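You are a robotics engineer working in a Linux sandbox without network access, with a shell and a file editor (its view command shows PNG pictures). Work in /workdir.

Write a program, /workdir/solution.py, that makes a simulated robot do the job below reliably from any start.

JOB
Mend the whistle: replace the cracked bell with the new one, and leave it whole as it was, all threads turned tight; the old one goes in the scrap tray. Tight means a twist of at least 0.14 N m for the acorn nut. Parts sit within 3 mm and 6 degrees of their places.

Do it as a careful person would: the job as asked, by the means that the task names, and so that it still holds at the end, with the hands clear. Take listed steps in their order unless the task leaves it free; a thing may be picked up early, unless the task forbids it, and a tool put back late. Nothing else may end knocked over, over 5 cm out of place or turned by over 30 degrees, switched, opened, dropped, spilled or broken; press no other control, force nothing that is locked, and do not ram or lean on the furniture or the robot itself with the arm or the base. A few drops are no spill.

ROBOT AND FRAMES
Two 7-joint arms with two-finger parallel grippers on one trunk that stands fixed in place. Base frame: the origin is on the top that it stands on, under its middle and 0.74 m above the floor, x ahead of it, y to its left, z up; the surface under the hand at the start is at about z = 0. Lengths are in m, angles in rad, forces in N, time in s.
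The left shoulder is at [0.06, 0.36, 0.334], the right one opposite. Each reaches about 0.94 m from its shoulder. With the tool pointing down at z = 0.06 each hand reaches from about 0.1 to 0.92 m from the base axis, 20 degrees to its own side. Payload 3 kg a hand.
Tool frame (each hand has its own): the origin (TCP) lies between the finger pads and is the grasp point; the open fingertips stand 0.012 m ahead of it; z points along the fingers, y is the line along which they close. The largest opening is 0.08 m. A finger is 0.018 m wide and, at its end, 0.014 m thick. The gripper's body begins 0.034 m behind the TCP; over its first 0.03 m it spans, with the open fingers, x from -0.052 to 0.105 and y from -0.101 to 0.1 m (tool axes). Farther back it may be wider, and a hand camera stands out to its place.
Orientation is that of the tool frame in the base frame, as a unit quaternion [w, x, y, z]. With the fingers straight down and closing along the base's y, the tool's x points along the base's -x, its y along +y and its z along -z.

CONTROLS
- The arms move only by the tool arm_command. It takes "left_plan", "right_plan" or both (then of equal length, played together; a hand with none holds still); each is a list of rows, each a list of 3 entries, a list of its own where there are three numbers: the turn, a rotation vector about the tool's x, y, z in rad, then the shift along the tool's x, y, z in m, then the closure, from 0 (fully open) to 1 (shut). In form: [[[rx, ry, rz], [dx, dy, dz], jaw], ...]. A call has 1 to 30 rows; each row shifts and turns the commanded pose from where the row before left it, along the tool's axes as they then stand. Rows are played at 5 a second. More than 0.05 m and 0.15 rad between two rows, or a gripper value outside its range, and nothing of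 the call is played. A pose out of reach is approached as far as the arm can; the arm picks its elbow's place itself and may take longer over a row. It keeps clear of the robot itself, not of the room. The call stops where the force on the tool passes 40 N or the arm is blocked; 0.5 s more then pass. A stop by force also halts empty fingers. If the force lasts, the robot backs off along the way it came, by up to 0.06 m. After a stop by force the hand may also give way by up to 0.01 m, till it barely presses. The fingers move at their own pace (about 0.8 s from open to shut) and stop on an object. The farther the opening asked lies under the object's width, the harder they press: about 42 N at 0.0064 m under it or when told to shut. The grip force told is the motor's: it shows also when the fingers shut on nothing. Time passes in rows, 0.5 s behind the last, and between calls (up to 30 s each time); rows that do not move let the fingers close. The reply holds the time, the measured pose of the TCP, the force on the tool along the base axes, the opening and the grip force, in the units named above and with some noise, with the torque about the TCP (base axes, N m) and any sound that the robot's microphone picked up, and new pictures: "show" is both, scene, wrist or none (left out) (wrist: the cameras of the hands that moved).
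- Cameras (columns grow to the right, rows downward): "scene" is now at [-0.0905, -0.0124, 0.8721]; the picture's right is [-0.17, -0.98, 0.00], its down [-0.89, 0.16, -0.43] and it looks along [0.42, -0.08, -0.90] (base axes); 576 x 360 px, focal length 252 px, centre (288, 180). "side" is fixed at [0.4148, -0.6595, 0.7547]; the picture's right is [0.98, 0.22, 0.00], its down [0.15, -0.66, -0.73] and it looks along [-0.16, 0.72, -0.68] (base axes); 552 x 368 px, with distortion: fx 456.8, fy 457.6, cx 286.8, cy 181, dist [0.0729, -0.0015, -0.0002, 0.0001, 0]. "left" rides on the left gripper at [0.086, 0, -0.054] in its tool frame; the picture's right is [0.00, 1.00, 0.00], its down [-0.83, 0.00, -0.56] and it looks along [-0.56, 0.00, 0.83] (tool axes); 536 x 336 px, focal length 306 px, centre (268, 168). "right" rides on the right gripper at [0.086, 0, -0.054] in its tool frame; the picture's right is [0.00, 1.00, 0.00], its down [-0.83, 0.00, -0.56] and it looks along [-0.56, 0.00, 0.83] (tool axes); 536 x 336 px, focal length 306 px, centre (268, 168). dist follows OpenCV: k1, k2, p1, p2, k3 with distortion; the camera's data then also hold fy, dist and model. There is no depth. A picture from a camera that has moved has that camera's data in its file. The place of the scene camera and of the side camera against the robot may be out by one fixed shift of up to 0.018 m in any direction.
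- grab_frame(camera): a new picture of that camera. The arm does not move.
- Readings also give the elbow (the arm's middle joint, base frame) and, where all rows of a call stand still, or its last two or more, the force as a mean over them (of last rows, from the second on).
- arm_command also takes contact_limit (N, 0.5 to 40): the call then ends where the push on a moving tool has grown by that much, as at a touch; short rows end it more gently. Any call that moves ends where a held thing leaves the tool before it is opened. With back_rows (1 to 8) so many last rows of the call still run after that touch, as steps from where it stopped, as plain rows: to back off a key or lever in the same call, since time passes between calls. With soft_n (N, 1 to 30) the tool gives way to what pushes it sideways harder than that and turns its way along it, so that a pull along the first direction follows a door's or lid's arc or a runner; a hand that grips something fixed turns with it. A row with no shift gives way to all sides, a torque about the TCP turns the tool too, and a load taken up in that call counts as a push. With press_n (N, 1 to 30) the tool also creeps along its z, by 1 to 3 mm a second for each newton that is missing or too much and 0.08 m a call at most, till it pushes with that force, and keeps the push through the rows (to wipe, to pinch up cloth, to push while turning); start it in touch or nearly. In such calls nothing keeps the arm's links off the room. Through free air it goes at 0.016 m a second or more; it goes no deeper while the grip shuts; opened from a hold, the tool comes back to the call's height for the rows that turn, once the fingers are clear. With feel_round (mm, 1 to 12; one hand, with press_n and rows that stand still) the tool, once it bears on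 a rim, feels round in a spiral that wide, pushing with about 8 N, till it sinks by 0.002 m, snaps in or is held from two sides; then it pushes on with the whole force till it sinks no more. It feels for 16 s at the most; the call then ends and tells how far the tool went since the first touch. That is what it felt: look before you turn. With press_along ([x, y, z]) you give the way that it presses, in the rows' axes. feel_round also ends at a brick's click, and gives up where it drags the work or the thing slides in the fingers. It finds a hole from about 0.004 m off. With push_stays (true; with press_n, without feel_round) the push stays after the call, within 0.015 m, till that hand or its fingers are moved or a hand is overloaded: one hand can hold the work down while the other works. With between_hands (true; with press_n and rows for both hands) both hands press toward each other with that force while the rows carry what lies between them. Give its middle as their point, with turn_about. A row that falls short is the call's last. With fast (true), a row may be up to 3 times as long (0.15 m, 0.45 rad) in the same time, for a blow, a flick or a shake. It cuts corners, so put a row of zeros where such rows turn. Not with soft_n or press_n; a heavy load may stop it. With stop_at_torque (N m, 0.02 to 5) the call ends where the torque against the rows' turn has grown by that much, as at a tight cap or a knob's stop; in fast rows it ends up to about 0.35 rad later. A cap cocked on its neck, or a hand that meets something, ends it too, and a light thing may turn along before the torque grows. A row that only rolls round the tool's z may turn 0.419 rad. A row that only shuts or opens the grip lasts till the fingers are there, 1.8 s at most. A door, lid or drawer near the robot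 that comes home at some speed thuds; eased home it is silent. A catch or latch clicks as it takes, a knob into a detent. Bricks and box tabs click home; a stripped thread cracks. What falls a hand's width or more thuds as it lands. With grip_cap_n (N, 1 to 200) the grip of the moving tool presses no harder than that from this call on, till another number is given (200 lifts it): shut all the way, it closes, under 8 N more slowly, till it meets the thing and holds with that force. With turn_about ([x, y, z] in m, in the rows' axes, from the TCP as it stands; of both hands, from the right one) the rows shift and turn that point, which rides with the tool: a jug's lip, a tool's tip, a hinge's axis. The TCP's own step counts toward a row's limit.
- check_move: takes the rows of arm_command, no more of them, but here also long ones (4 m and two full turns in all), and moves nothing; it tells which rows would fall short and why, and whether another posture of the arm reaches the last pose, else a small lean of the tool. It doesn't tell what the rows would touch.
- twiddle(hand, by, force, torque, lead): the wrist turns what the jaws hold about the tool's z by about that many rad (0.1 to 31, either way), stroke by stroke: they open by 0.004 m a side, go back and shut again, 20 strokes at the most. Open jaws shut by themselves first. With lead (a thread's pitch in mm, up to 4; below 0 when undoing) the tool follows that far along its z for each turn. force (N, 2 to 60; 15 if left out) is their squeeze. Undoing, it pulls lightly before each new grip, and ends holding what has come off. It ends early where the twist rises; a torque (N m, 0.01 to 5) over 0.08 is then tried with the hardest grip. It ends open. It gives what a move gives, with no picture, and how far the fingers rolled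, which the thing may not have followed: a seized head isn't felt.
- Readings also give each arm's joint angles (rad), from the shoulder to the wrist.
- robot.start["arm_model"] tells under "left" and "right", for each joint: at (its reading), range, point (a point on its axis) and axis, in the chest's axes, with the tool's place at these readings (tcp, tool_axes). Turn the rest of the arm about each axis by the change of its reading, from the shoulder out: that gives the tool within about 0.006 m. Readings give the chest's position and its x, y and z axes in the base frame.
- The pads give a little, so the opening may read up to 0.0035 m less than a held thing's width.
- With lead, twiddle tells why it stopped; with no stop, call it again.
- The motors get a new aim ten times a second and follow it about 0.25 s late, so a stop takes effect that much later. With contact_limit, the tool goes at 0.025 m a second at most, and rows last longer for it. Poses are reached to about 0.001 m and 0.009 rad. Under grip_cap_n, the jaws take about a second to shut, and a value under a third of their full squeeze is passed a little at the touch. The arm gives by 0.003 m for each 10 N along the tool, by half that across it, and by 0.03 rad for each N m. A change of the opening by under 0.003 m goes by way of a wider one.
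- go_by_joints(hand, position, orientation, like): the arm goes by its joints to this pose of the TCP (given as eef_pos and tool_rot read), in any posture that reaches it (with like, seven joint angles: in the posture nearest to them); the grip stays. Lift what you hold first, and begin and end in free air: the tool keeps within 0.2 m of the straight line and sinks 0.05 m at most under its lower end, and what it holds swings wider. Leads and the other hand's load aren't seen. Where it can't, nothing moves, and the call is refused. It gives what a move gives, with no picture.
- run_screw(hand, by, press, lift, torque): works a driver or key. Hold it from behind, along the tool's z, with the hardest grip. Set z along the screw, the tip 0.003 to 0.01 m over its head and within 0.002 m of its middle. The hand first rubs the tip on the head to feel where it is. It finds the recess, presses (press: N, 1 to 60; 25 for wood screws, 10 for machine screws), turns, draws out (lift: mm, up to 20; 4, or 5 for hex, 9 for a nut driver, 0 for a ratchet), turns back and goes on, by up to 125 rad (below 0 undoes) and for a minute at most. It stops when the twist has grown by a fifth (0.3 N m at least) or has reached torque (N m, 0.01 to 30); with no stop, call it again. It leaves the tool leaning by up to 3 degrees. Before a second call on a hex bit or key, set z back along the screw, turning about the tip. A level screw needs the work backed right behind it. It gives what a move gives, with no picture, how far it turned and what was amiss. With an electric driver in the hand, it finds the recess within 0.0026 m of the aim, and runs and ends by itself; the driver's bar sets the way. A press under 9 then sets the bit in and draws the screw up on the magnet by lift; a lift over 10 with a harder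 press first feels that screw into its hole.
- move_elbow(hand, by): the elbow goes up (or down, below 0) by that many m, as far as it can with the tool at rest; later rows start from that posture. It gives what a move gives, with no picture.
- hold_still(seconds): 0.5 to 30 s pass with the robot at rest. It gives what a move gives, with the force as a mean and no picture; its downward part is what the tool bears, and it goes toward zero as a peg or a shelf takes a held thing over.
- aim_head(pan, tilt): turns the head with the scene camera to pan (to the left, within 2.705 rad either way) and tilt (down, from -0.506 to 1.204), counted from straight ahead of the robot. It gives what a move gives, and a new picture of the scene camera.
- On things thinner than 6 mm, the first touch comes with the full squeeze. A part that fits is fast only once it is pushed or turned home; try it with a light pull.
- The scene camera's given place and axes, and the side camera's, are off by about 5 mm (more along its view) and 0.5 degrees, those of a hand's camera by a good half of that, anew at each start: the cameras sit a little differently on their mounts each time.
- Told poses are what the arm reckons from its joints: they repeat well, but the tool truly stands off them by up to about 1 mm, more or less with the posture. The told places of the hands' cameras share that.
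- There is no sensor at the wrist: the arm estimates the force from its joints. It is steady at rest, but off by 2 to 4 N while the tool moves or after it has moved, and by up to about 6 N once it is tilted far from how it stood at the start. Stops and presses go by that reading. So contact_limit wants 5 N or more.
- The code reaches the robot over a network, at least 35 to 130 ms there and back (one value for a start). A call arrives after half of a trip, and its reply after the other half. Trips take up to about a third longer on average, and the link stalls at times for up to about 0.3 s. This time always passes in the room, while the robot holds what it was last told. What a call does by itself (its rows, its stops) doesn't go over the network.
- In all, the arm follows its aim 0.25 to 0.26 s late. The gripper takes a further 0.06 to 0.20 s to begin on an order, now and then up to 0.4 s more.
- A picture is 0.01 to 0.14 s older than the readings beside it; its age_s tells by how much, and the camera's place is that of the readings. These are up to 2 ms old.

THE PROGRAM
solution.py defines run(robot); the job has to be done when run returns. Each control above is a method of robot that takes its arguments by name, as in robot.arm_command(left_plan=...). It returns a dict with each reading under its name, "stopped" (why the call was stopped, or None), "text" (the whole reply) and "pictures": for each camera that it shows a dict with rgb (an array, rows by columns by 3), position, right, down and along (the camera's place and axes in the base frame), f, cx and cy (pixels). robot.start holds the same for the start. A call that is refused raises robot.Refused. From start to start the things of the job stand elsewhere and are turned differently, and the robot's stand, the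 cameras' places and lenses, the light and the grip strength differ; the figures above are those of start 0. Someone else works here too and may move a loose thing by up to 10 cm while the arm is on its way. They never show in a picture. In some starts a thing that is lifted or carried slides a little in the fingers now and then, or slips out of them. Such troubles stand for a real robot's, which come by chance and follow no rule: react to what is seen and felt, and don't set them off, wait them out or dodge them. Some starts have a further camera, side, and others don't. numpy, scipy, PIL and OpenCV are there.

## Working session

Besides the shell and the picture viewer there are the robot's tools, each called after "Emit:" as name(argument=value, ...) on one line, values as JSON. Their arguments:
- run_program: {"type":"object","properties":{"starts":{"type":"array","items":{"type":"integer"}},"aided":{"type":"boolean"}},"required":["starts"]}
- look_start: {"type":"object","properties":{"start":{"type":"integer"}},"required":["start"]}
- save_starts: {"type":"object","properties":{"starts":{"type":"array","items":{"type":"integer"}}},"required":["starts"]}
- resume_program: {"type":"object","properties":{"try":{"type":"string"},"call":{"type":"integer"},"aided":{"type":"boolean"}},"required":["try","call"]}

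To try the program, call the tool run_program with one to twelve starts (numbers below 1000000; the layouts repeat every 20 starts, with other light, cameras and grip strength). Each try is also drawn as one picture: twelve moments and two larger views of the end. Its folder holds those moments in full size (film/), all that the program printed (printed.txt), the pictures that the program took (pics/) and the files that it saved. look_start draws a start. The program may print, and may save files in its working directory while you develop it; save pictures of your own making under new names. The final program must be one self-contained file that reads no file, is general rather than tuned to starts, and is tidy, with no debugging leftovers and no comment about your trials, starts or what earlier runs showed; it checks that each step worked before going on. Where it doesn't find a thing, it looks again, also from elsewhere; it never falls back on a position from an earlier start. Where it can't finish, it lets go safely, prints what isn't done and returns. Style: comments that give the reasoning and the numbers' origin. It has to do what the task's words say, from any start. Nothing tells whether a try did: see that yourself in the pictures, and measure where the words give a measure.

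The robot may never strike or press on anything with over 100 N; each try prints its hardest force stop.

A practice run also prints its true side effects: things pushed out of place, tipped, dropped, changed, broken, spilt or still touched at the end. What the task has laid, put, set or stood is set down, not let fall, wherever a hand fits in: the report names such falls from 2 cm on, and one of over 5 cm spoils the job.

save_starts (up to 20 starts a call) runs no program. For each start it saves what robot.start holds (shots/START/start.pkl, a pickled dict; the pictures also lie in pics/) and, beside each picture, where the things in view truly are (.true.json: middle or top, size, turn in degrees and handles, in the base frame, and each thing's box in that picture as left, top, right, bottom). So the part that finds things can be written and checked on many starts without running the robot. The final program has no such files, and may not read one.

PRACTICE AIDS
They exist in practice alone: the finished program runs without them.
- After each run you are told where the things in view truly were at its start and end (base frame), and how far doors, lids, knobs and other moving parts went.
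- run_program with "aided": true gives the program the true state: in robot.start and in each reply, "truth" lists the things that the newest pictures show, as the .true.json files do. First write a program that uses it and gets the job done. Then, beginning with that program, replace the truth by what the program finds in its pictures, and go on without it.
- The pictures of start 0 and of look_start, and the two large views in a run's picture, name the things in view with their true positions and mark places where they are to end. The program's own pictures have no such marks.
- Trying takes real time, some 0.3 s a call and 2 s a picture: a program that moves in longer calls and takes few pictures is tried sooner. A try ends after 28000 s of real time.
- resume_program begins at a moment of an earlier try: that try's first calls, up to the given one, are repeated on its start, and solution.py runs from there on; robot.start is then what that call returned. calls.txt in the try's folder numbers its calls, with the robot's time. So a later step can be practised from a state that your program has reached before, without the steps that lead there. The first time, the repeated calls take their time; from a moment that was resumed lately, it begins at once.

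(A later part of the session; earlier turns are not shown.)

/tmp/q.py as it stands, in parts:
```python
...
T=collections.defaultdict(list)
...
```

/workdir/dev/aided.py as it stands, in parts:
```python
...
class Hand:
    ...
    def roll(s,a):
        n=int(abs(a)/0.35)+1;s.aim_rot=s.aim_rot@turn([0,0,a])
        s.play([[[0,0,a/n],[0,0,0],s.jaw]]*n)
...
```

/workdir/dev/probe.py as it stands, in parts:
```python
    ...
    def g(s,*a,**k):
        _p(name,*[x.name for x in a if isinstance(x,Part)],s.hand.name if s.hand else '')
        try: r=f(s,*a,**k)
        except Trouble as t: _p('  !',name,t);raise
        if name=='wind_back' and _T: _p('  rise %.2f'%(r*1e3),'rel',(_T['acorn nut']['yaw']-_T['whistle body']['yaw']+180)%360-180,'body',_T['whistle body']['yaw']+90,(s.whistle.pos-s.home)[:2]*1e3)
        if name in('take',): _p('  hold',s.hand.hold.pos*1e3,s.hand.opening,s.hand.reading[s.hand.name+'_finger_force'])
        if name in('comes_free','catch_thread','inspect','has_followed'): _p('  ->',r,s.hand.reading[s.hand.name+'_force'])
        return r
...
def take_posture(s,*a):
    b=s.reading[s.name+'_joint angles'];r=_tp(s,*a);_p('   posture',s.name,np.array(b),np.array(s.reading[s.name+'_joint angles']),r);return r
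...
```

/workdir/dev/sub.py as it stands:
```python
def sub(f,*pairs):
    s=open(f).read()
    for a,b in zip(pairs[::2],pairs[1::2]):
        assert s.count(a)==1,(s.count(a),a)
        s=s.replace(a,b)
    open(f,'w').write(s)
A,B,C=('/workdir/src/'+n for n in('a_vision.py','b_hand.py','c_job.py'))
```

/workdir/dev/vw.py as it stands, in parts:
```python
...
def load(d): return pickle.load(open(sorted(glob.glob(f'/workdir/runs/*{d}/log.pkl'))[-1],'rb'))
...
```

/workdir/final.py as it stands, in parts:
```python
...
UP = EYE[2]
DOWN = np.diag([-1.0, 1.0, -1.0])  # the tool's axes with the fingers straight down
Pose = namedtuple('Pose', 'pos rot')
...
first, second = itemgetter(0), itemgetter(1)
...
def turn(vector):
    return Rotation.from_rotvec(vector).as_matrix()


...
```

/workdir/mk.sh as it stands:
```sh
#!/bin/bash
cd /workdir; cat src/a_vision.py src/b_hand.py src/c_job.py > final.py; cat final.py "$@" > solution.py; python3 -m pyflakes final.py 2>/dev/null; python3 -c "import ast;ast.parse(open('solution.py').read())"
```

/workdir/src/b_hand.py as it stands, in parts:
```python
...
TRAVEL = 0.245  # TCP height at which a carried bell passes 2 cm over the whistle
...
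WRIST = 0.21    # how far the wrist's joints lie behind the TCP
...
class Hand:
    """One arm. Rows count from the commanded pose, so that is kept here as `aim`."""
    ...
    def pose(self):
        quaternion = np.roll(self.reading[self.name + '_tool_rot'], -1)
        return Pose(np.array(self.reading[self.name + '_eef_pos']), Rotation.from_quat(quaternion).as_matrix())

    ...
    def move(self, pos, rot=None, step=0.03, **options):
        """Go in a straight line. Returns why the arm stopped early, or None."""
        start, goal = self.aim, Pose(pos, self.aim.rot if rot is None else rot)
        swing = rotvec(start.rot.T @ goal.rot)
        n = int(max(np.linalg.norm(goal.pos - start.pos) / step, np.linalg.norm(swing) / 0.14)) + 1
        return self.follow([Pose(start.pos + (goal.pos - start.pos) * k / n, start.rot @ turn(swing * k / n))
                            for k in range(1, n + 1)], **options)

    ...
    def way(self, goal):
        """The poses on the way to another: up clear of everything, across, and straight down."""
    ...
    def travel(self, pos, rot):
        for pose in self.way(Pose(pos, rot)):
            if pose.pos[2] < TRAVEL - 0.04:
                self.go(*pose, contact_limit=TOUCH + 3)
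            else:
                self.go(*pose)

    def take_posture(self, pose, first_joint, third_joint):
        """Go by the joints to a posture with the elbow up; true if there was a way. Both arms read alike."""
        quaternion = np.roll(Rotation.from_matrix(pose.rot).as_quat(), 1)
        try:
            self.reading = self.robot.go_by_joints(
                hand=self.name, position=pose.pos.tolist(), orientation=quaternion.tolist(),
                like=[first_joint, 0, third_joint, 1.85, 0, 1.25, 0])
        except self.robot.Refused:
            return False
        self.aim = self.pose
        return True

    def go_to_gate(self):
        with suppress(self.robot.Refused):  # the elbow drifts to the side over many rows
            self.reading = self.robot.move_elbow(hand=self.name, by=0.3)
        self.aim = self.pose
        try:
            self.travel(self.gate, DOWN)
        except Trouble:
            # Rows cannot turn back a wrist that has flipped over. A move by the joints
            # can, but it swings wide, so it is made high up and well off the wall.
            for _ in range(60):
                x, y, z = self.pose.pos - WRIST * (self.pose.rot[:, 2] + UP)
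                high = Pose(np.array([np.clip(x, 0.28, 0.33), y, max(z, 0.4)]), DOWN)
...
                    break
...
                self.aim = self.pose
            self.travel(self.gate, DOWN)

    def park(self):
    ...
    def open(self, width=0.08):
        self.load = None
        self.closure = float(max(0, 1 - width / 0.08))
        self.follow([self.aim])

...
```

```bash
cd /workdir && ls runs | cut -c1-3 | uniq -c | tr '\n' ' '; echo; python3 - <<'EOF'
import glob,re
for f in sorted(glob.glob('/workdir/runs/0[2-5]*/dbg.txt')):
    n=0;first=None
    for l in open(f):
        m=re.search(r'\[((?:-?[\d.]+, ){6}-?[\d.]+)\]',l)
        if m and ('! go' in l or 'short stroke' in l):
            j=[float(x) for x in m[1].split(',')]
            if j[5]<0.15 or abs(j[4])>2:
                n+=1;first=first or l[:150]
    if n: print(f.split('/')[-2],n,first.strip())
EOF
python3 - <<'EOF'
import pickle
d=pickle.load(open('/workdir/shots/0/start.pkl','rb'))
import pprint;pprint.pprint(d['arm_model']['right'],width=200,compact=True)
EOF
```

```text
      1 002       1 003       1 004       1 005       1 006       1 007       1 008       1 009       2 010       1 011       1 012       4 013       1 014       6 015       1 016       1 017       1 018       3 019       2 020       6 021       1 022       1 023       1 024       1 025      10 026       2 027       1 028       1 029       1 030       2 031       1 032       1 033       1 034       1 035       1 036       4 037       1 038       4 039       1 040       3 041       3 042      10 043       4 044       1 045       1 046       1 047       8 048      12 049       1 050       1 051       1 052      12 053       1 054       1 055       1 056 
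042_start9 2 526   ! go travel left [210.6 -15.  154. ] to [210.8 -14.2 316.4] [2.726, -1.335, -1.534, 2.841, -2.096, 1.684, 2.054] t: 525.6
044_start110 2 2147   ! go pick_loose left [308.8 175.5  33.6] to [308.5 175.4  23.2] [0.607, 0.211, -0.012, 2.951, -0.152, -0.028, 0.948] t: 2147.4
044_start111 10 706   ! go set_down right [275.5  75.2  82. ] to [275.8  76.2  78.2] [1.51, 0.328, -0.354, 2.428, 2.866, 0.375, -2.826] t: 705.6
048_start133 1 1098   ! go pick_loose left [124.7  55.1  48.3] to [124.3  54.6  23.2] [-1.009, -0.197, 2.604, 2.896, 0.86, 0.129, 0.342] t: 1097.5
048_start138 1 2846   ! go set_down right [230.5  32.5 238.5] to [229.8  31.9  86.1] [-0.436, 1.154, 1.838, 2.834, -2.054, 1.717, 2.08] t: 2846.1
053_start169 9 650   short stroke [10.4 -0.1 16.6] [-0.8 -3.9 -0.3] [-0.977, -0.452, 2.121, 2.325, 2.855, -0.572, -1.346]
055_start169 2 692   ! go travel right [304.6 -84.8 195.5] to [303.9 -82.7 302. ] [-0.812, -0.415, 1.937, 2.361, 2.855, -0.574, -1.358] t: 691.7
056_start169 2 692   ! go travel right [304.6 -84.8 195.5] to [303.9 -82.7 302. ] [-0.812, -0.415, 1.937, 2.361, 2.855, -0.574, -1.358] t: 691.7
{'at': [0.07627, -0.08517, 0.07802, 1.97501, 0.00733, 1.25123, 0.15167],
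 'axis': [[0.0, 0.0, 1.0], [-0.0763, 0.9971, 0.0], [-0.0848, -0.0065, 0.9964], [-0.1534, 0.9881, -0.0066], [0.9386, 0.1436, -0.3139], [-0.1511, 0.9885, 0.0004], [0.0002, 0.0004, -1.0]],
 'point': [[0.06, -0.36, 0.0], [0.06, -0.36, 0.0], [0.0332, -0.362, 0.3149], [0.1144, -0.3494, 0.3219], [0.5003, -0.2898, 0.2797], [0.5003, -0.2898, 0.2797], [0.5873, -0.2764, 0.1727]],
 'range': [[-2.86234, 2.86234], [-1.72788, 1.72788], [-2.86234, 2.86234], [0.10472, 3.03687], [-2.86234, 2.86234], [-0.57596, 3.12414], [-3.64774, 2.07694]],
 'slides': [False, False, False, False, False, False, False],
 'tcp': [0.5874, -0.2764, 0.0727],
 'tool_axes': [[-1.0, 0.0, -0.0002], [0.0, 1.0, 0.0004], [0.0002, 0.0004, -1.0]]}
```

```bash
cd /workdir && cat > /tmp/p.py <<'EOF'
import sys;sys.path.insert(0,'dev')
from sub import *
sub(B,'''        """Go by the joints to a posture with the elbow up; true if there was a way. Both arms read alike."""
        quaternion = np.roll(Rotation.from_matrix(pose.rot).as_quat(), 1)
        try:
            self.reading = self.robot.go_by_joints(
                hand=self.name, position=pose.pos.tolist(), orientation=quaternion.tolist(),
                like=[first_joint, 0, third_joint, 1.85, 0, 1.25, 0])
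        except self.robot.Refused:
            return False
        self.aim = self.pose
        return True
''','''        """Go by the joints, to a posture with the elbow up. The two arms read alike when mirrored."""
        with suppress(self.robot.Refused):
            quaternion = np.roll(Rotation.from_matrix(pose.rot).as_quat(), 1)
            self.reading = self.robot.go_by_joints(
                hand=self.name, position=pose.pos.tolist(), orientation=quaternion.tolist(),
                like=[first_joint, 0, third_joint, 1.85, 0, 1.25, 0])
        self.aim = self.pose
''',
'''            for _ in range(60):
                x, y, z = self.pose.pos - WRIST * (self.pose.rot[:, 2] + UP)
                high = Pose(np.array([np.clip(x, 0.28, 0.33), y, max(z, 0.4)]), DOWN)
                if self.pose.pos[2] > TRAVEL and self.take_posture(high, 0.8, 0):
                    break
                self.move(self.pose.pos + UP * 0.1)  # with the wrist at its stop, each push gains a few mm
                self.aim = self.pose
            self.travel(self.gate, DOWN)
''','''            x, y, z = self.pose.pos - WRIST * (self.pose.rot[:, 2] + UP)
            self.take_posture(Pose(np.array([np.clip(x, 0.28, 0.33), y, max(z, 0.4)]), DOWN), 0.8, 0)
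            self.travel(self.gate, DOWN)
''')
EOF
python3 /tmp/p.py; cat > /tmp/flip.py <<'EOF'

_M={'at': [0.07627, -0.08517, 0.07802, 1.97501, 0.00733, 1.25123, 0.15167],
 'axis': [[0.0, 0.0, 1.0], [-0.0763, 0.9971, 0.0], [-0.0848, -0.0065, 0.9964], [-0.1534, 0.9881, -0.0066], [0.9386, 0.1436, -0.3139], [-0.1511, 0.9885, 0.0004], [0.0002, 0.0004, -1.0]],
 'point': [[0.06, -0.36, 0.0], [0.06, -0.36, 0.0], [0.0332, -0.362, 0.3149], [0.1144, -0.3494, 0.3219], [0.5003, -0.2898, 0.2797], [0.5003, -0.2898, 0.2797], [0.5873, -0.2764, 0.1727]],
 'tcp': [0.5874, -0.2764, 0.0727],
 'tool_axes': [[-1.0, 0.0, -0.0002], [0.0, 1.0, 0.0004], [0.0002, 0.0004, -1.0]]}
def _fk(j):
    pos,rot=np.array(_M['tcp']),np.array(_M['tool_axes']).T
    for p,a,c in list(zip(np.array(_M['point']),np.array(_M['axis']),np.array(j)-_M['at']))[::-1]:
        by=turn(a*c);pos,rot=p+by@(pos-p),by@rot
    return Pose(pos+UP*.3338,rot)
def _run(robot):
    np.set_printoptions(precision=2)
    h=Hand(robot,'right');h.closure=1.0
    J=lambda:np.array(h.reading['right_joint angles'])
    print(_fk(J()).pos,h.pose.pos)
    h.move(h.aim.pos+UP*.01)
    for goal in ({5:0.0},{4:0,5:0.0,6:0},{4:0,5:1.2,6:0}):
      for k in range(14):
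        j=J();g=j.copy()
        for i,v in goal.items(): g[i]=v
        d=g-j
        if np.abs(d).max()<.1: break
        d*=min(1,.4/np.abs(d).max());a,b=_fk(j),_fk(j+d);h.aim=h.pose
        pos=h.pose.pos+b.pos-a.pos;pos[2]=max(pos[2],min(h.pose.pos[2]+.02,.3))
        st=h.move(pos,b.rot@a.rot.T@h.pose.rot);print(J(),h.pose.pos,st and st[:30])
    h.aim=h.pose
    h.go_to_gate();print(h.pose.pos,h.reading['right_joint angles'],h.opening)
EOF
./mk.sh dev/probe.py /tmp/flip.py
```

```text
(no output)
```

Emit:
resume_program(try="053_start169", call=552)

```text
start 169: the program ran to its end; ended at 728 s after 34 calls; force stops 0; side effects: wh acorn is still touched; picture: runs/057_start169/film.png
truly, at the start (base frame, m): new bell middle [0.217, -0.017, 0.036], turned -102.0 degrees; lock collar middle [0.31, -0.08, 0.147], turned -90.0 degrees; acorn nut middle [0.31, -0.08, 0.167], turned -90.0 degrees; cracked bell middle [0.31, -0.08, 0.116], turned -90.0 degrees; scrap tray top [0.3, -0.23, 0.013], turned 90.0 degrees; leaflet middle [0.532, -0.015, 0.133], turned -90.0 degrees; whistle body middle [0.31, -0.081, 0.085], turned -90.0 degrees
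truly, at the end (base frame, m): new bell middle [0.311, -0.079, 0.116], turned -125.0 degrees; lock collar middle [0.31, -0.078, 0.148], turned -87.0 degrees; acorn nut middle [0.429, -0.42, 0.402], turned -148.0 degrees; cracked bell middle [0.298, -0.231, 0.04], turned -112.0 degrees; scrap tray top [0.3, -0.229, 0.013], turned 90.0 degrees; scrap tray middle [0.3, -0.229, 0.023], turned -90.0 degrees
[ 0.3  -0.08  0.18] [ 0.3  -0.08  0.18]
[-0.72 -0.28  1.92  2.39  2.48 -0.29 -0.99] [ 0.33 -0.    0.21] None
[-0.57 -0.19  1.78  2.37  2.43 -0.09 -1.  ] [0.32 0.06 0.23] None
[-0.74 -0.14  1.94  2.32  2.18 -0.13 -1.03] [0.34 0.08 0.26] None
[-1.01 -0.1   2.21  2.28  1.88 -0.15 -0.97] [0.36 0.11 0.28] None
[-1.03 -0.1   2.23  2.26  1.59 -0.11 -0.88] [0.37 0.14 0.32] None
[-0.9  -0.13  2.09  2.26  1.18 -0.06 -0.63] [0.37 0.18 0.34] None
[-0.81 -0.16  2.01  2.23  0.95 -0.01 -0.56] [0.35 0.21 0.36] None
[-0.72 -0.23  1.94  2.19  0.84  0.04 -0.56] [0.33 0.23 0.37] None
[-0.65 -0.3   1.88  2.15  0.78  0.06 -0.55] [0.31 0.25 0.39] None
[-0.6  -0.39  1.84  2.12  0.73  0.07 -0.54] [0.29 0.27 0.4 ] None
[-0.57 -0.47  1.83  2.08  0.7   0.07 -0.53] [0.27 0.29 0.41] None
[-0.54 -0.55  1.82  2.04  0.67  0.07 -0.52] [0.24 0.31 0.41] None
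[-0.52 -0.61  1.81  2.02  0.51  0.06 -0.4 ] [0.21 0.33 0.42] None
[-0.52 -0.62  1.81  2.02  0.5   0.05 -0.4 ] [0.21 0.33 0.42] None
[-0.52 -0.62  1.81  2.02  0.5   0.05 -0.4 ] [0.21 0.33 0.42] None
[-0.52 -0.62  1.81  2.02  0.5   0.05 -0.4 ] [0.21 0.33 0.42] None
[-0.52 -0.62  1.81  2.02  0.5   0.05 -0.4 ] [0.21 0.33 0.42] None
[-0.52 -0.62  1.81  2.02  0.5   0.05 -0.4 ] [0.21 0.33 0.42] None
[-0.52 -0.62  1.81  2.02  0.5   0.05 -0.4 ] [0.21 0.33 0.42] None
[-0.52 -0.62  1.81  2.02  0.5   0.05 -0.4 ] [0.21 0.33 0.42] None
[-0.52 -0.62  1.81  2.02  0.5   0.05 -0.4 ] [0.21 0.33 0.42] None
[-0.52 -0.62  1.81  2.02  0.5   0.05 -0.4 ] [0.21 0.33 0.42] None
[-0.52 -0.62  1.81  2.02  0.5   0.05 -0.4 ] [0.21 0.33 0.42] None
[-0.52 -0.62  1.81  2.02  0.5   0.05 -0.4 ] [0.21 0.33 0.42] None
[-0.52 -0.62  1.81  2.02  0.5   0.05 -0.4 ] [0.21 0.33 0.42] None
[-0.52 -0.62  1.81  2.02  0.5   0.05 -0.4 ] [0.21 0.33 0.42] None
[-0.52 -0.62  1.81  2.02  0.5   0.05 -0.4 ] [0.21 0.33 0.42] None
[-0.52 -0.62  1.81  2.02  0.5   0.05 -0.4 ] [0.21 0.33 0.42] None
[-0.52 -0.62  1.81  2.02  0.5   0.05 -0.4 ] [0.21 0.33 0.42] None
[-0.52 -0.62  1.81  2.02  0.5   0.05 -0.4 ] [0.21 0.33 0.42] None
[ 0.43 -0.42  0.4 ] [-1.817, 1.337, 2.241, 2.356, -0.911, 1.838, 0.712] 0.0211
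```

```bash
cd /workdir && ./mk.sh dev/probe.py
```

```text
(no output)
```

Emit:
run_program(starts=[155,160,166,169,171,172,173,174,175,176,177,178], aided=true)

```text
start 155: the program ran to its end; ended at 852 s after 632 calls; force stops 0; side effects: none; picture: runs/058_start155/film.png
truly, at the start (base frame, m): new bell middle [0.303, 0.24, 0.036], turned 79.0 degrees; lock collar middle [0.26, 0.07, 0.147], turned -90.0 degrees; acorn nut middle [0.26, 0.07, 0.167], turned -90.0 degrees; cracked bell middle [0.26, 0.07, 0.116], turned -90.0 degrees; scrap tray top [0.25, -0.08, 0.013], turned 90.0 degrees; leaflet middle [0.517, -0.037, 0.133], turned -91.0 degrees; scrap tray middle [0.25, -0.08, 0.023], turned -90.0 degrees; whistle body middle [0.26, 0.069, 0.085], turned -90.0 degrees
truly, at the end (base frame, m): new bell middle [0.258, 0.07, 0.116], turned 53.0 degrees; lock collar middle [0.258, 0.07, 0.147], turned -88.0 degrees; acorn nut middle [0.258, 0.07, 0.167], turned -68.0 degrees; cracked bell middle [0.249, -0.079, 0.04], turned -67.0 degrees; scrap tray top [0.25, -0.08, 0.013], turned 90.0 degrees
The whistle is mended.

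start 160: the program ran to its end; ended at 876 s after 661 calls; force stops 0; side effects: none; picture: runs/058_start160/film.png
truly, at the start (base frame, m): new bell middle [0.321, 0.167, 0.036], turned 61.0 degrees; lock collar middle [0.36, 0.02, 0.147], turned -90.0 degrees; acorn nut middle [0.36, 0.02, 0.167], turned -90.0 degrees; cracked bell middle [0.36, 0.02, 0.116], turned -90.0 degrees; scrap tray top [0.35, -0.13, 0.013], turned 90.0 degrees; leaflet middle [0.584, -0.082, 0.133], turned -88.0 degrees; scrap tray middle [0.35, -0.13, 0.023], turned -90.0 degrees; whistle body middle [0.36, 0.019, 0.085], turned -90.0 degrees; whistle board middle [0.35, 0.02, 0.005], turned -90.0 degrees
truly, at the end (base frame, m): new bell middle [0.359, 0.021, 0.116], turned 35.0 degrees; lock collar middle [0.359, 0.021, 0.147], turned -95.0 degrees; acorn nut middle [0.359, 0.02, 0.167], turned 25.0 degrees; cracked bell middle [0.348, -0.128, 0.04], turned -68.0 degrees; scrap tray top [0.35, -0.13, 0.013], turned 90.0 degrees
Trouble: the acorn nut is not where it was.
The whistle is mended.

start 166: the program ran to its end; ended at 954 s after 691 calls; force stops 1, the hardest at 40 N; side effects: none; picture: runs/058_start166/film.png
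truly, at the start (base frame, m): new bell middle [0.369, 0.118, 0.036], turned 115.0 degrees; lock collar middle [0.36, -0.08, 0.147], turned -90.0 degrees; acorn nut middle [0.36, -0.08, 0.167], turned -90.0 degrees; cracked bell middle [0.36, -0.08, 0.116], turned -90.0 degrees; scrap tray top [0.35, -0.23, 0.013], turned 90.0 degrees; leaflet middle [0.573, -0.206, 0.133], turned -87.0 degrees; whistle body middle [0.36, -0.081, 0.085], turned -90.0 degrees; whistle board middle [0.35, -0.08, 0.005], turned -90.0 degrees
truly, at the end (base frame, m): new bell middle [0.359, -0.08, 0.116], turned 89.0 degrees; lock collar middle [0.359, -0.08, 0.147], turned 78.0 degrees; acorn nut middle [0.359, -0.08, 0.167], turned 20.0 degrees; cracked bell middle [0.35, -0.226, 0.04], turned -66.0 degrees; scrap tray top [0.35, -0.23, 0.013], turned 90.0 degrees; leaflet middle [0.573, -0.206, 0.133], turned -87.0 degrees; scrap tray middle [0.35, -0.23, 0.023], turned -90.0 degrees
Trouble: the fingers did not close on the lock collar.
The whistle is mended.

start 169: the program ran to its end; ended at 917 s after 671 calls; force stops 0; side effects: none; picture: runs/058_start169/film.png
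truly, at the start (base frame, m): new bell middle [0.217, -0.017, 0.036], turned -102.0 degrees; lock collar middle [0.31, -0.08, 0.147], turned -90.0 degrees; acorn nut middle [0.31, -0.08, 0.167], turned -90.0 degrees; cracked bell middle [0.31, -0.08, 0.116], turned -90.0 degrees; scrap tray top [0.3, -0.23, 0.013], turned 90.0 degrees; leaflet middle [0.532, -0.015, 0.133], turned -90.0 degrees; whistle body middle [0.31, -0.081, 0.085], turned -90.0 degrees
truly, at the end (base frame, m): new bell middle [0.31, -0.08, 0.116], turned -132.0 degrees; lock collar middle [0.31, -0.08, 0.147], turned -97.0 degrees; acorn nut middle [0.31, -0.08, 0.167], turned 21.0 degrees; cracked bell middle [0.299, -0.229, 0.04], turned -112.0 degrees; scrap tray top [0.3, -0.23, 0.013], turned 90.0 degrees; scrap tray middle [0.3, -0.23, 0.023], turned -90.0 degrees
The whistle is mended.

start 171: the program ran to its end; ended at 968 s after 726 calls; force stops 0; side effects: none; picture: runs/058_start171/film.png
truly, at the start (base frame, m): new bell middle [0.281, 0.283, 0.036], turned -159.0 degrees; lock collar middle [0.36, 0.12, 0.147], turned -90.0 degrees; acorn nut middle [0.36, 0.12, 0.167], turned -90.0 degrees; cracked bell middle [0.36, 0.12, 0.116], turned -90.0 degrees; scrap tray top [0.35, -0.03, 0.013], turned 90.0 degrees; leaflet middle [0.593, 0.022, 0.133], turned -93.0 degrees; whistle body middle [0.36, 0.119, 0.085], turned -90.0 degrees; scrap tray middle [0.35, -0.03, 0.023], turned -90.0 degrees
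truly, at the end (base frame, m): new bell middle [0.36, 0.12, 0.116], turned 141.0 degrees; lock collar middle [0.36, 0.12, 0.147], turned -48.0 degrees; acorn nut middle [0.36, 0.12, 0.167], turned 14.0 degrees; cracked bell middle [0.349, -0.028, 0.04], turned -69.0 degrees; scrap tray top [0.35, -0.03, 0.013], turned 90.0 degrees
Trouble: the new bell slipped out of the fingers.
The whistle is mended.

start 172: the program ran to its end; ended at 1052 s after 736 calls; force stops 0; side effects: none; picture: runs/058_start172/film.png
truly, at the start (base frame, m): new bell middle [0.341, 0.152, 0.036], turned 153.0 degrees; lock collar middle [0.26, 0.02, 0.147], turned -90.0 degrees; acorn nut middle [0.26, 0.02, 0.167], turned -90.0 degrees; cracked bell middle [0.26, 0.02, 0.116], turned -90.0 degrees; scrap tray top [0.25, -0.13, 0.013], turned 90.0 degrees; leaflet middle [0.511, -0.029, 0.133], turned -89.0 degrees; scrap tray middle [0.25, -0.13, 0.023], turned -90.0 degrees
truly, at the end (base frame, m): new bell middle [0.259, 0.02, 0.116], turned 167.0 degrees; lock collar middle [0.259, 0.02, 0.147], turned -86.0 degrees; acorn nut middle [0.259, 0.02, 0.167], turned 20.0 degrees; cracked bell middle [0.25, -0.13, 0.04], turned -110.0 degrees; scrap tray top [0.25, -0.13, 0.013], turned 90.0 degrees
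Trouble: the acorn nut slipped out of the fingers.
Trouble: the lock collar slipped out of the fingers.
Trouble: the lock collar slipped out of the fingers.
The whistle is mended.

start 173: the program ran to its end; ended at 4858 s after 2968 calls; force stops 0; side effects: none; picture: runs/058_start173/film.png
truly, at the start (base frame, m): new bell middle [0.268, 0.256, 0.036], turned 159.0 degrees; lock collar middle [0.21, 0.07, 0.147], turned -90.0 degrees; acorn nut middle [0.21, 0.07, 0.167], turned -90.0 degrees; cracked bell middle [0.21, 0.07, 0.116], turned -90.0 degrees; scrap tray top [0.2, -0.08, 0.013], turned 90.0 degrees; leaflet middle [0.43, 0.178, 0.133], turned -93.0 degrees; whistle body middle [0.21, 0.069, 0.085], turned -90.0 degrees; scrap tray middle [0.2, -0.08, 0.023], turned -90.0 degrees; whistle board middle [0.2, 0.07, 0.005], turned -90.0 degrees
truly, at the end (base frame, m): new bell middle [0.209, 0.07, 0.116], turned 98.0 degrees; lock collar middle [0.209, 0.07, 0.147], turned -111.0 degrees; acorn nut middle [0.209, 0.07, 0.167], turned -41.0 degrees; cracked bell middle [0.202, -0.08, 0.04], turned -68.0 degrees; scrap tray top [0.2, -0.08, 0.013], turned 90.0 degrees; leaflet middle [0.431, 0.178, 0.133], turned -93.0 degrees
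Trouble: the lock collar slipped out of the fingers.
Trouble: the new bell slipped out of the fingers.
Trouble: the lock collar is not where it was.
Trouble: the lock collar slipped out of the fingers.
Trouble: the lock collar was not found.
Trouble: the lock collar was not found.
Trouble: the lock collar was not found.
Trouble: the lock collar was not found.
Trouble: the lock collar was not found.
Trouble: the lock collar is not where it was put.
Trouble: the lock collar slipped out of the fingers.
Trouble: the lock collar was not found.
Trouble: the left hand stopped 25 mm short of its aim.
The whistle is mended.

start 174: the program ran to its end; ended at 885 s after 672 calls; force stops 0; side effects: none; picture: runs/058_start174/film.png
truly, at the start (base frame, m): new bell middle [0.224, 0.23, 0.036], turned 146.0 degrees; lock collar middle [0.26, 0.07, 0.147], turned -90.0 degrees; acorn nut middle [0.26, 0.07, 0.167], turned -90.0 degrees; cracked bell middle [0.26, 0.07, 0.116], turned -90.0 degrees; scrap tray top [0.25, -0.08, 0.013], turned 90.0 degrees; leaflet middle [0.481, 0.079, 0.133], turned -93.0 degrees; whistle body middle [0.26, 0.069, 0.085], turned -90.0 degrees; scrap tray middle [0.25, -0.08, 0.023], turned -90.0 degrees
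truly, at the end (base frame, m): new bell middle [0.26, 0.07, 0.116], turned 120.0 degrees; lock collar middle [0.26, 0.07, 0.147], turned -22.0 degrees; acorn nut middle [0.26, 0.069, 0.167], turned 22.0 degrees; cracked bell middle [0.251, -0.082, 0.04], turned -67.0 degrees; scrap tray top [0.25, -0.08, 0.013], turned 90.0 degrees
The whistle is mended.

start 175: the program ran to its end; ended at 846 s after 640 calls; force stops 0; side effects: none; picture: runs/058_start175/film.png
truly, at the start (base frame, m): new bell middle [0.303, 0.24, 0.036], turned 79.0 degrees; acorn nut middle [0.26, 0.07, 0.167], turned -90.0 degrees; cracked bell middle [0.26, 0.07, 0.116], turned -90.0 degrees; scrap tray top [0.25, -0.08, 0.013], turned 90.0 degrees; leaflet middle [0.517, -0.037, 0.133], turned -91.0 degrees
truly, at the end (base frame, m): new bell middle [0.26, 0.07, 0.116], turned 55.0 degrees; acorn nut middle [0.26, 0.07, 0.167], turned -66.0 degrees; cracked bell middle [0.25, -0.079, 0.04], turned -66.0 degrees; scrap tray top [0.25, -0.08, 0.013], turned 90.0 degrees
The whistle is mended.

start 176: the program ran to its end; ended at 895 s after 643 calls; force stops 0; side effects: none; picture: runs/058_start176/film.png
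truly, at the start (base frame, m): new bell middle [0.224, 0.187, 0.036], turned -13.0 degrees; lock collar middle [0.26, 0.07, 0.147], turned -90.0 degrees; acorn nut middle [0.26, 0.07, 0.167], turned -90.0 degrees; cracked bell middle [0.26, 0.07, 0.116], turned -90.0 degrees; scrap tray top [0.25, -0.08, 0.013], turned 90.0 degrees; leaflet middle [0.517, 0.062, 0.133], turned -88.0 degrees
truly, at the end (base frame, m): new bell middle [0.26, 0.07, 0.116], turned -27.0 degrees; acorn nut middle [0.261, 0.07, 0.167], turned 26.0 degrees; cracked bell middle [0.252, -0.082, 0.04], turned -67.0 degrees; scrap tray top [0.25, -0.08, 0.013], turned 90.0 degrees
Trouble: the new bell is not where it was.
The whistle is mended.

start 177: the program ran to its end; ended at 853 s after 653 calls; force stops 0; side effects: none; picture: runs/058_start177/film.png
truly, at the start (base frame, m): new bell middle [0.233, 0.224, 0.036], turned 81.0 degrees; lock collar middle [0.21, 0.07, 0.147], turned -90.0 degrees; acorn nut middle [0.21, 0.07, 0.167], turned -90.0 degrees; cracked bell middle [0.21, 0.07, 0.116], turned -90.0 degrees; scrap tray top [0.2, -0.08, 0.013], turned 90.0 degrees; leaflet middle [0.465, 0.143, 0.133], turned -92.0 degrees; whistle body middle [0.21, 0.069, 0.085], turned -90.0 degrees; scrap tray middle [0.2, -0.08, 0.023], turned -90.0 degrees; whistle board middle [0.2, 0.07, 0.005], turned -90.0 degrees
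truly, at the end (base frame, m): new bell middle [0.209, 0.07, 0.116], turned 56.0 degrees; lock collar middle [0.209, 0.069, 0.147], turned -100.0 degrees; acorn nut middle [0.209, 0.069, 0.167], turned 94.0 degrees; cracked bell middle [0.199, -0.082, 0.04], turned -67.0 degrees; scrap tray top [0.2, -0.08, 0.013], turned 90.0 degrees
The whistle is mended.

start 178: the program ran to its end; ended at 806 s after 621 calls; force stops 0; side effects: none; picture: runs/058_start178/film.png
truly, at the start (base frame, m): new bell middle [0.316, 0.064, 0.036], turned -131.0 degrees; lock collar middle [0.31, -0.03, 0.147], turned -90.0 degrees; acorn nut middle [0.31, -0.03, 0.167], turned -90.0 degrees; cracked bell middle [0.31, -0.03, 0.116], turned -90.0 degrees; scrap tray top [0.3, -0.18, 0.013], turned 90.0 degrees; leaflet middle [0.544, 0.067, 0.133], turned -96.0 degrees; scrap tray middle [0.3, -0.18, 0.023], turned -90.0 degrees
truly, at the end (base frame, m): new bell middle [0.31, -0.031, 0.116], turned -169.0 degrees; lock collar middle [0.31, -0.03, 0.147], turned -118.0 degrees; acorn nut middle [0.31, -0.031, 0.167], turned 20.0 degrees; cracked bell middle [0.299, -0.178, 0.04], turned -67.0 degrees; scrap tray top [0.3, -0.18, 0.013], turned 90.0 degrees
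The whistle is mended.
```

```bash
cd /workdir; python3 dev/sum.py 058 q | cut -c1-260
```

```text
058_start155 grip 43.5  short 0 | -0.01 33.0 -1.0 ; -0.41 33.0 -2.0 ; -0.19 26.0 -2.0 ; -0.12 25.0 -2.0 ; -0.05 24.0 -2.0 [-1.   0.1]
058_start160 grip 42.3  short 0 | -0.20 126.0 -1.0 ; -0.25 125.0 -2.0 ; -0.14 119.0 -2.0 ; -0.13 118.0 -2.0 ; -0.04 117.0 -2.0 [-0.  -0.1]
     532   ! pick_loose the acorn nut is not where it was
     532   ! put_on the acorn nut is not where it was
058_start166 grip 40.5 left short 0 | -0.03 126.0 -1.0 ; -0.10 125.0 -2.0 ; -0.13 113.0 -2.0 ; -0.33 112.0 -2.0 ; -0.02 112.0 -2.0 [-0.6  0.1]
     484   ! take the fingers did not close on the lock collar
     484   ! pick_loose the fingers did not close on the lock collar
     484   ! put_on the fingers did not close on the lock collar
058_start169 grip 37.8 left short 0 | -0.35 125.0 -2.0 ; -0.13 125.0 -4.0 ; -0.09 120.0 -4.0 ; -0.40 117.0 -5.0 ; -0.34 117.0 -6.0 [ 0.7 -0. ]
058_start171 grip 24.0 left short 3 | 0.12 113.0 -3.0 ; 0.16 113.0 -3.0 ; 0.10 108.0 -3.0 ; 0.22 107.0 -3.0 ; 0.24 107.0 -3.0 [-0.2 -0.3]
     475   ! go pick_loose right [280.8 282.8  81.8] to [280.6 283.   82. ] [0.948, 0.761, 0.332, 1.663, -0.318, 0.775, 1.016] t: 474.7
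     475   ! pick_loose the new bell slipped out of the fingers
     475   ! put_on the new bell slipped out of the fingers
058_start172 grip 37.9 left short 0 | -0.11 125.0 -4.0 ; -0.07 124.0 -4.0 ; -0.16 117.0 -5.0 ; -0.30 116.0 -5.0 ; -0.21 115.0 -5.0 [-0.6 -0.1]
     346   ! go set_down right [264.3 124.3 136. ] to [264.8 124.6  52. ] [0.517, 0.318, 0.635, 2.3, -0.323, 0.609, 0.602] t: 346.4
     346   ! set_down the acorn nut slipped out of the fingers
     346   ! put_away the acorn nut slipped out of the fingers
     476   ! go travel right [260.4  20.1 182.2] to [259.8  19.3 245. ] [-0.36, -0.787, 1.487, 2.536, 0.997, 0.993, 0.391] t: 476.2
     476   ! set_down the lock collar slipped out of the fingers
     476   ! put_away the lock collar slipped out of the fingers
     507   ! go pick_from_stem right [259.8  19.3 182.4] to [259.8  19.3 182.5] [-0.353, -0.784, 1.482, 2.541, 0.991, 0.988, 0.394] t: 
     507   ! pick_from_stem the lock collar slipped out of the fingers
     507   ! put_away the lock collar slipped out of the fingers
058_start173 grip 40.6 left short 0 | 0.05 59.0 -2.0 ; -0.07 59.0 -2.0 ; 0.00 55.0 -2.0 ; -0.15 52.0 -2.0 ; -0.09 51.0 -2.0 [ 0.5 -0.3]
     350   ! go travel right [229.4  98.8 245.5] to [259.9 145.9 245.4] [0.723, -0.061, 0.492, 2.374, 0.042, 0.833, 1.026] t: 349.6
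     350   ! set_down the lock collar slipped out of the fingers
     350   ! put_away the lock collar slipped out of the fingers
     491   ! go pick_loose right [268.4 256.3  82.9] to [268.4 256.4  82. ] [0.841, 0.707, 0.435, 1.799, -0.419, 0.726, 1.098] t: 490.8
     491   ! pick_loose the new bell slipped out of the fingers
     491   ! put_on the new bell slipped out of the fingers
     605   ! pick_loose the lock collar is not where it was
     605   ! put_on the lock collar is not where it was
     684   ! go travel right [227.5 226.4 245.2] to [227.7 228.  245.5] [0.52, 0.391, 0.84, 1.936, -0.353, 0.96, 1.117] t: 683.9
     684   ! thread_on the lock collar slipped out of the fingers
     684   ! put_on the lock collar slipped out of the fingers
     899   ! inspect the right hand has no way to handle the lock collar there
     968   ! inspect the left hand has no way to handle the lock collar there
     1133   ! find the lock collar was not found
     1409   ! inspect the right hand has no way to handle the lock collar there
     1465   ! find the lock collar was not found
     1694   ! inspect the right hand has no way to handle the lock collar there
     1698   ! inspect the right hand has no way to handle the lock collar there
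     1742   ! inspect the left hand has no way to handle the lock collar there
     1951   ! find the lock collar was not found
     2026   ! inspect the left hand has no way to handle the lock collar there
     2213   ! inspect the right hand has no way to handle the lock collar there
     2279   ! inspect the left hand has no way to handle the lock collar there
     2324   ! go travel right [147.6 257.6 187.7] to [146.3 257.1 130. ] [-1.417, -0.414, 2.824, 1.918, 0.175, 0.838, -0.585] t: 2323.8
     2325   ! inspect the right hand has no way to handle the lock collar there
     2383   ! find the lock collar was not found
     2720   ! inspect the right hand has no way to handle the lock collar there
     2793   ! inspect the left hand has no way to handle the lock collar there
     2932   ! find the lock collar was not found
     3205   ! set_down the lock collar is not where it was put
     3205   ! put_away the lock collar is not where it was put
     3268   ! inspect the right hand has no way to handle the lock collar there
     3291   ! inspect the left hand has no way to handle the lock collar there
     3469   ! inspect the right hand has no way to handle the lock collar there
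     3564   ! inspect the left hand has no way to handle the lock collar there
     3568   ! inspect the left hand has no way to handle the lock collar there
     3650   ! go pick_loose right [244.9 160.9  54.6] to [244.9 161.3  54.8] [-1.393, -1.143, 2.271, 1.415, 0.874, 1.836, -0.086] t: 36
     3650   ! pick_loose the lock collar slipped out of the fingers
     3650   ! put_away the lock collar slipped out of the fingers
     3721   ! inspect the left hand has no way to handle the lock collar there
     3747   ! inspect the right hand has no way to handle the lock collar there
     3921   ! inspect the right hand has no way to handle the lock collar there
     3992   ! inspect the left hand has no way to handle the lock collar there
     4130   ! find the lock collar was not found
     4212   ! inspect the right hand has no way to handle the lock collar there
     4235   ! inspect the left hand has no way to handle the lock collar there
     4532   ! go pick_loose left [124.8  54.   48.6] to [124.9  54.7  23.2] [-1.03, -0.195, 2.627, 2.896, 0.857, 0.119, 0.358] t: 4532.
     4532   ! pick_loose the left hand stopped 25 mm short of its aim
     4532   ! put_on the left hand stopped 25 mm short of its aim
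058_start174 grip 21.1  short 0 | -0.27 120.0 0.0 ; -0.24 120.0 0.0 ; -0.21 114.0 0.0 ; -0.18 113.0 0.0 ; -0.11 113.0 -1.0 [-0.1 -0.3]
058_start175 grip 29.1  short 0 | 0.01 34.0 1.0 ; 0.06 34.0 1.0 ; -0.02 25.0 1.0 ; -0.02 24.0 1.0 ; 0.00 23.0 1.0 [0.1 0.4]
058_start176 grip 43.9  short 0 | 0.31 125.0 -1.0 ; 0.23 124.0 -1.0 ; 0.27 119.0 -1.0 ; 0.20 118.0 -1.0 ; 0.27 117.0 -1.0 [ 0.3 -0.1]
     438   ! pick_loose the new bell is not where it was
     438   ! put_on the new bell is not where it was
058_start177 grip 25.5  short 0 | -0.37 -161.0 -1.0 ; -0.45 -161.0 -1.0 ; -0.33 -165.0 -1.0 ; -0.54 -166.0 -1.0 ; -0.31 -175.0 -1.0 [0.  0.1]
058_start178 grip 35.8  short 0 | -0.27 127.0 -1.0 ; -0.32 127.0 -1.0 ; -0.35 113.0 -2.0 ; -0.30 112.0 -2.0 ; -0.31 113.0 -3.0 [-0.1  0.2]
calibrate whistle body 17 low [(0.7, 'start172#4'), (0.71, 'start174#4')] maxerr (1.1, 'start171#67') | off []
find_whistle whistle body 7 low [(0.61, 'start172#0'), (0.65, 'start155#0')] maxerr (2.6, 'start172#0') | off [(0.71, 4, 'start177#0'), (0.71, 3, 'start175#0')]
has_followed acorn nut 11 low [(0.74, 'start174#44'), (0.79, 'start176#38')] maxerr (0.9, 'start178#38') | off []
has_followed bell 29 low [(0.58, 'start174#56'), (0.6, 'start174#55')] maxerr (1.2, 'start155#55') | off []
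has_followed lock collar 26 low [(0.63, 'start173#46'), (0.64, 'start166#43')] maxerr (2.0, 'start173#207') | off [(0.28, 6, 'start173#278')]
inspect acorn nut 2 low [(0.71, 'start160#66'), (0.83, 'start172#43')] maxerr (1.4, 'start160#66') | off []
inspect lock collar 14 low [(0.49, 'start173#214'), (0.51, 'start173#107')] maxerr (1.6, 'start173#245') | off [(0.58, 347, 'start173#136'), (0.49, 256, 'start173#146')]
inspect new bell 15 low [(0.81, 'start172#9'), (0.81, 'start175#9')] maxerr (1.0, 'start166#9') | off [(0.33, 288, 'start174#12'), (0.29, 88, 'start174#10')]
look_over cracked bell 12 low [(0.78, 'start174#98'), (0.8, 'start173#316')] maxerr (1.7, 'start155#91') | off []
measured_grip acorn nut 25 low [(0.63, 'start166#73'), (0.73, 'start166#72')] maxerr (1.6, 'start166#72') | off [(0.1, 85, 'start160#63')]
measured_grip lock collar 36 low [(0.5, 'start173#277'), (0.53, 'start173#210')] maxerr (1.6, 'start171#69') | off [(0.03, 89, 'start173#67')]
measured_grip new bell 28 low [(0.71, 'start171#53'), (0.74, 'start166#52')] maxerr (1.4, 'start166#52') | off [(0.11, 65, 'start176#52')]
see_frame leaflet 3 low [(0.43, 'start174#6'), (0.5, 'start169#6')] maxerr (2.1, 'start174#6') | off [(0.72, 6, 'start175#6'), (0.69, 3, 'start177#6')]
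see_frame scrap tray 31 low [(0.67, 'start172#5'), (0.68, 'start173#316')] maxerr (2.9, 'start175#91') | off [(0.87, 3, 'start160#95'), (0.82, 3, 'start166#5')]
see_frame whistle board 12 low [(0.83, 'start172#5'), (0.85, 'start174#5')] maxerr (1.7, 'start166#5') | off []
see_load acorn nut 69 low [(0.41, 'start171#37'), (0.43, 'start174#43')] maxerr (2.4, 'start178#66') | off []
see_load bell 72 low [(0.57, 'start160#48'), (0.59, 'start174#54')] maxerr (1.2, 'start173#51') | off []
see_load lock collar 72 low [(0.2, 'start172#52'), (0.26, 'start174#48')] maxerr (1.5, 'start172#70') | off []
see_on_stem acorn nut 24 low [(0.77, 'start176#96'), (0.77, 'start174#97')] maxerr (1.1, 'start160#94') | off []
see_on_stem bell 24 low [(0.69, 'start174#51'), (0.73, 'start155#45')] maxerr (1.5, 'start155#56') | off []
see_on_stem lock collar 30 low [(0.71, 'start174#46'), (0.76, 'start178#40')] maxerr (1.2, 'start160#40') | off [(0.37, 162, 'start173#201'), (0.36, 161, 'start173#171')]
see_resting_load acorn nut 168 low [(0.54, 'start160#16'), (0.56, 'start174#72')] maxerr (2.5, 'start160#16') | off []
see_resting_load bell 26 low [(0.57, 'start160#46'), (0.59, 'start174#52')] maxerr (1.6, 'start166#53') | off []
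see_resting_load lock collar 28 low [(0.44, 'start175#41'), (0.44, 'start155#41')] maxerr (1.2, 'start172#69') | off []
see_whistle whistle body 566 low [(0.61, 'start155#66'), (0.61, 'start174#82')] maxerr (3.0, 'start166#60') | off [(0.85, 4, 'start171#64'), (0.81, 4, 'start175#1')]
set_down acorn nut 11 low [(0.84, 'start176#39'), (0.85, 'start155#39')] maxerr (1.5, 'start166#39') | off []
set_down cracked bell 12 low [(0.77, 'start160#50'), (0.78, 'start177#51')] maxerr (1.1, 'start175#50') | off []
set_down lock collar 12 low [(0.73, 'start178#44'), (0.73, 'start166#44')] maxerr (1.5, 'start166#44') | off []
sightings acorn nut 2 low [(0.61, 'start160#64'), (0.73, 'start172#37')] maxerr (1.6, 'start160#64') | off [(0.59, 148, 'start172#37'), (0.59, 70, 'start172#37')]
sightings lock collar 32 low [(0.42, 'start173#215'), (0.5, 'start173#93')] maxerr (3.0, 'start173#215') | off [(0.81, 295, 'start173#248'), (0.8, 119, 'start173#248')]
sightings new bell 36 low [(0.75, 'start174#8'), (0.76, 'start172#7')] maxerr (1.6, 'start171#55') | off [(0.78, 284, 'start171#55'), (0.72, 370, 'start169#7')]
```

```bash
cd /workdir && awk '$1>=455 && $1<=560' runs/058_start166/dbg.txt | grep -v "crown" | cut -c1-170 | head -70
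```

```text
456 let_go right
456 has_followed new bell right
457    fit #55 has_followed bell q 0.82 [359.3 -79.5 115.6] err [ 0.3  0.5 -0.4] tilt 0/0
457   -> False [-0.7, -0.5, -1.2]
460 check_stem new bell right
463    fit #56 see_whistle whistle body q 0.78 [359.2 -80.6  84.2] err [ 0.2  0.4 -0.8] tilt 0/0
463    fit #56 see_on_stem bell q 0.88 [359.2 -79.5 115. ] err [ 0.2  0.5 -1. ] tilt 0/0
463 put_on lock collar right
463 pick_loose lock collar right
463   plan pick_loose cost 0.0 [409.3  28.3  22. ] yaw 23 lean 0  0
478    fit #57 measured_grip lock collar q 0.77 [410.6  28.3  13.5] err [ 0.6  1.3 -0.5] tilt 0/0
481    fit #58 measured_grip lock collar q 0.73 [410.7  28.1  13.5] err [0.7 1.1 0.5] tilt 0/0
483 take lock collar right
484    stop [410.5  28.8  22.5] stopped in row 1 (right hand): the force on the tool passed  [] F [0.0, -0.9, -0.5]
484   ! take the fingers did not close on the lock collar
484   ! pick_loose the fingers did not close on the lock collar
484   ! put_on the fingers did not close on the lock collar
484 recover right
494 find lock collar right
497    fit #59 sightings lock collar q 0.90 [409.2  28.   13.5] err [-0.8  1.  -0.5] tilt 0/0
497    fit #59 sightings lock collar q 0.42 [ 342.1 -222.6   79.3] err [ -67.9 -249.6   65.3] tilt 90/0
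497    fit #59 sightings lock collar q 0.36 [ 394.  -257.7   25.6] err [ -16.  -284.7   11.6] tilt 90/0
497    fit #59 sightings lock collar q 0.49 [ 438.4 -299.2   21.2] err [  28.4 -326.2    7.2] tilt 90/0
497    fit #59 sightings lock collar q 0.52 [ 264.5 -304.2   20.9] err [-145.5 -331.2    6.9] tilt 90/0
497    fit #59 sightings lock collar q 0.48 [263.2 144.8  21.6] err [-146.8  117.8    7.6] tilt 90/0
497    fit #59 sightings lock collar q 0.51 [ 350.5 -212.3   78.8] err [ -59.5 -239.3   64.8] tilt 90/0
497    fit #59 sightings lock collar q 0.49 [434.9 145.6  20.6] err [ 24.9 118.6   6.6] tilt 90/0
497    fit #59 sightings lock collar q 0.73 [ 361.5 -123.    34.3] err [ -48.5 -150.    20.3] tilt 92/0
497    fit #59 sightings lock collar q 0.68 [ 294.  -276.7   25.2] err [-116.  -303.7   11.2] tilt 90/0
497 inspect lock collar right
512    posture right [-0.6  0.  -0.5  1.8  0.   1.3 -0.2] [ 0.8 -0.1 -1.9  1.8 -0.1  1.3 -0. ] None
512    posture left [ 0.8 -0.1 -1.8  1.8 -0.1  1.3 -0.1] [-1.   0.  -0.1  1.9  0.   1.2 -0.1] None
524 calibrate left
529    fit #60 see_whistle whistle body q 0.86 [357.8 -78.3  84.2] err [-1.2  2.7 -0.8] tilt 0/0
545    fit #63 calibrate whistle body q 0.85 [359.1 -80.7  84.2] err [ 0.1  0.3 -0.8] tilt 0/0
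546   plan inspect cost 0.7 [409.2  28.  130. ] yaw -97 lean 0  0
556   plan inspect cost 0.7 [409.2  28.  130. ] yaw 6 lean 0  0
```

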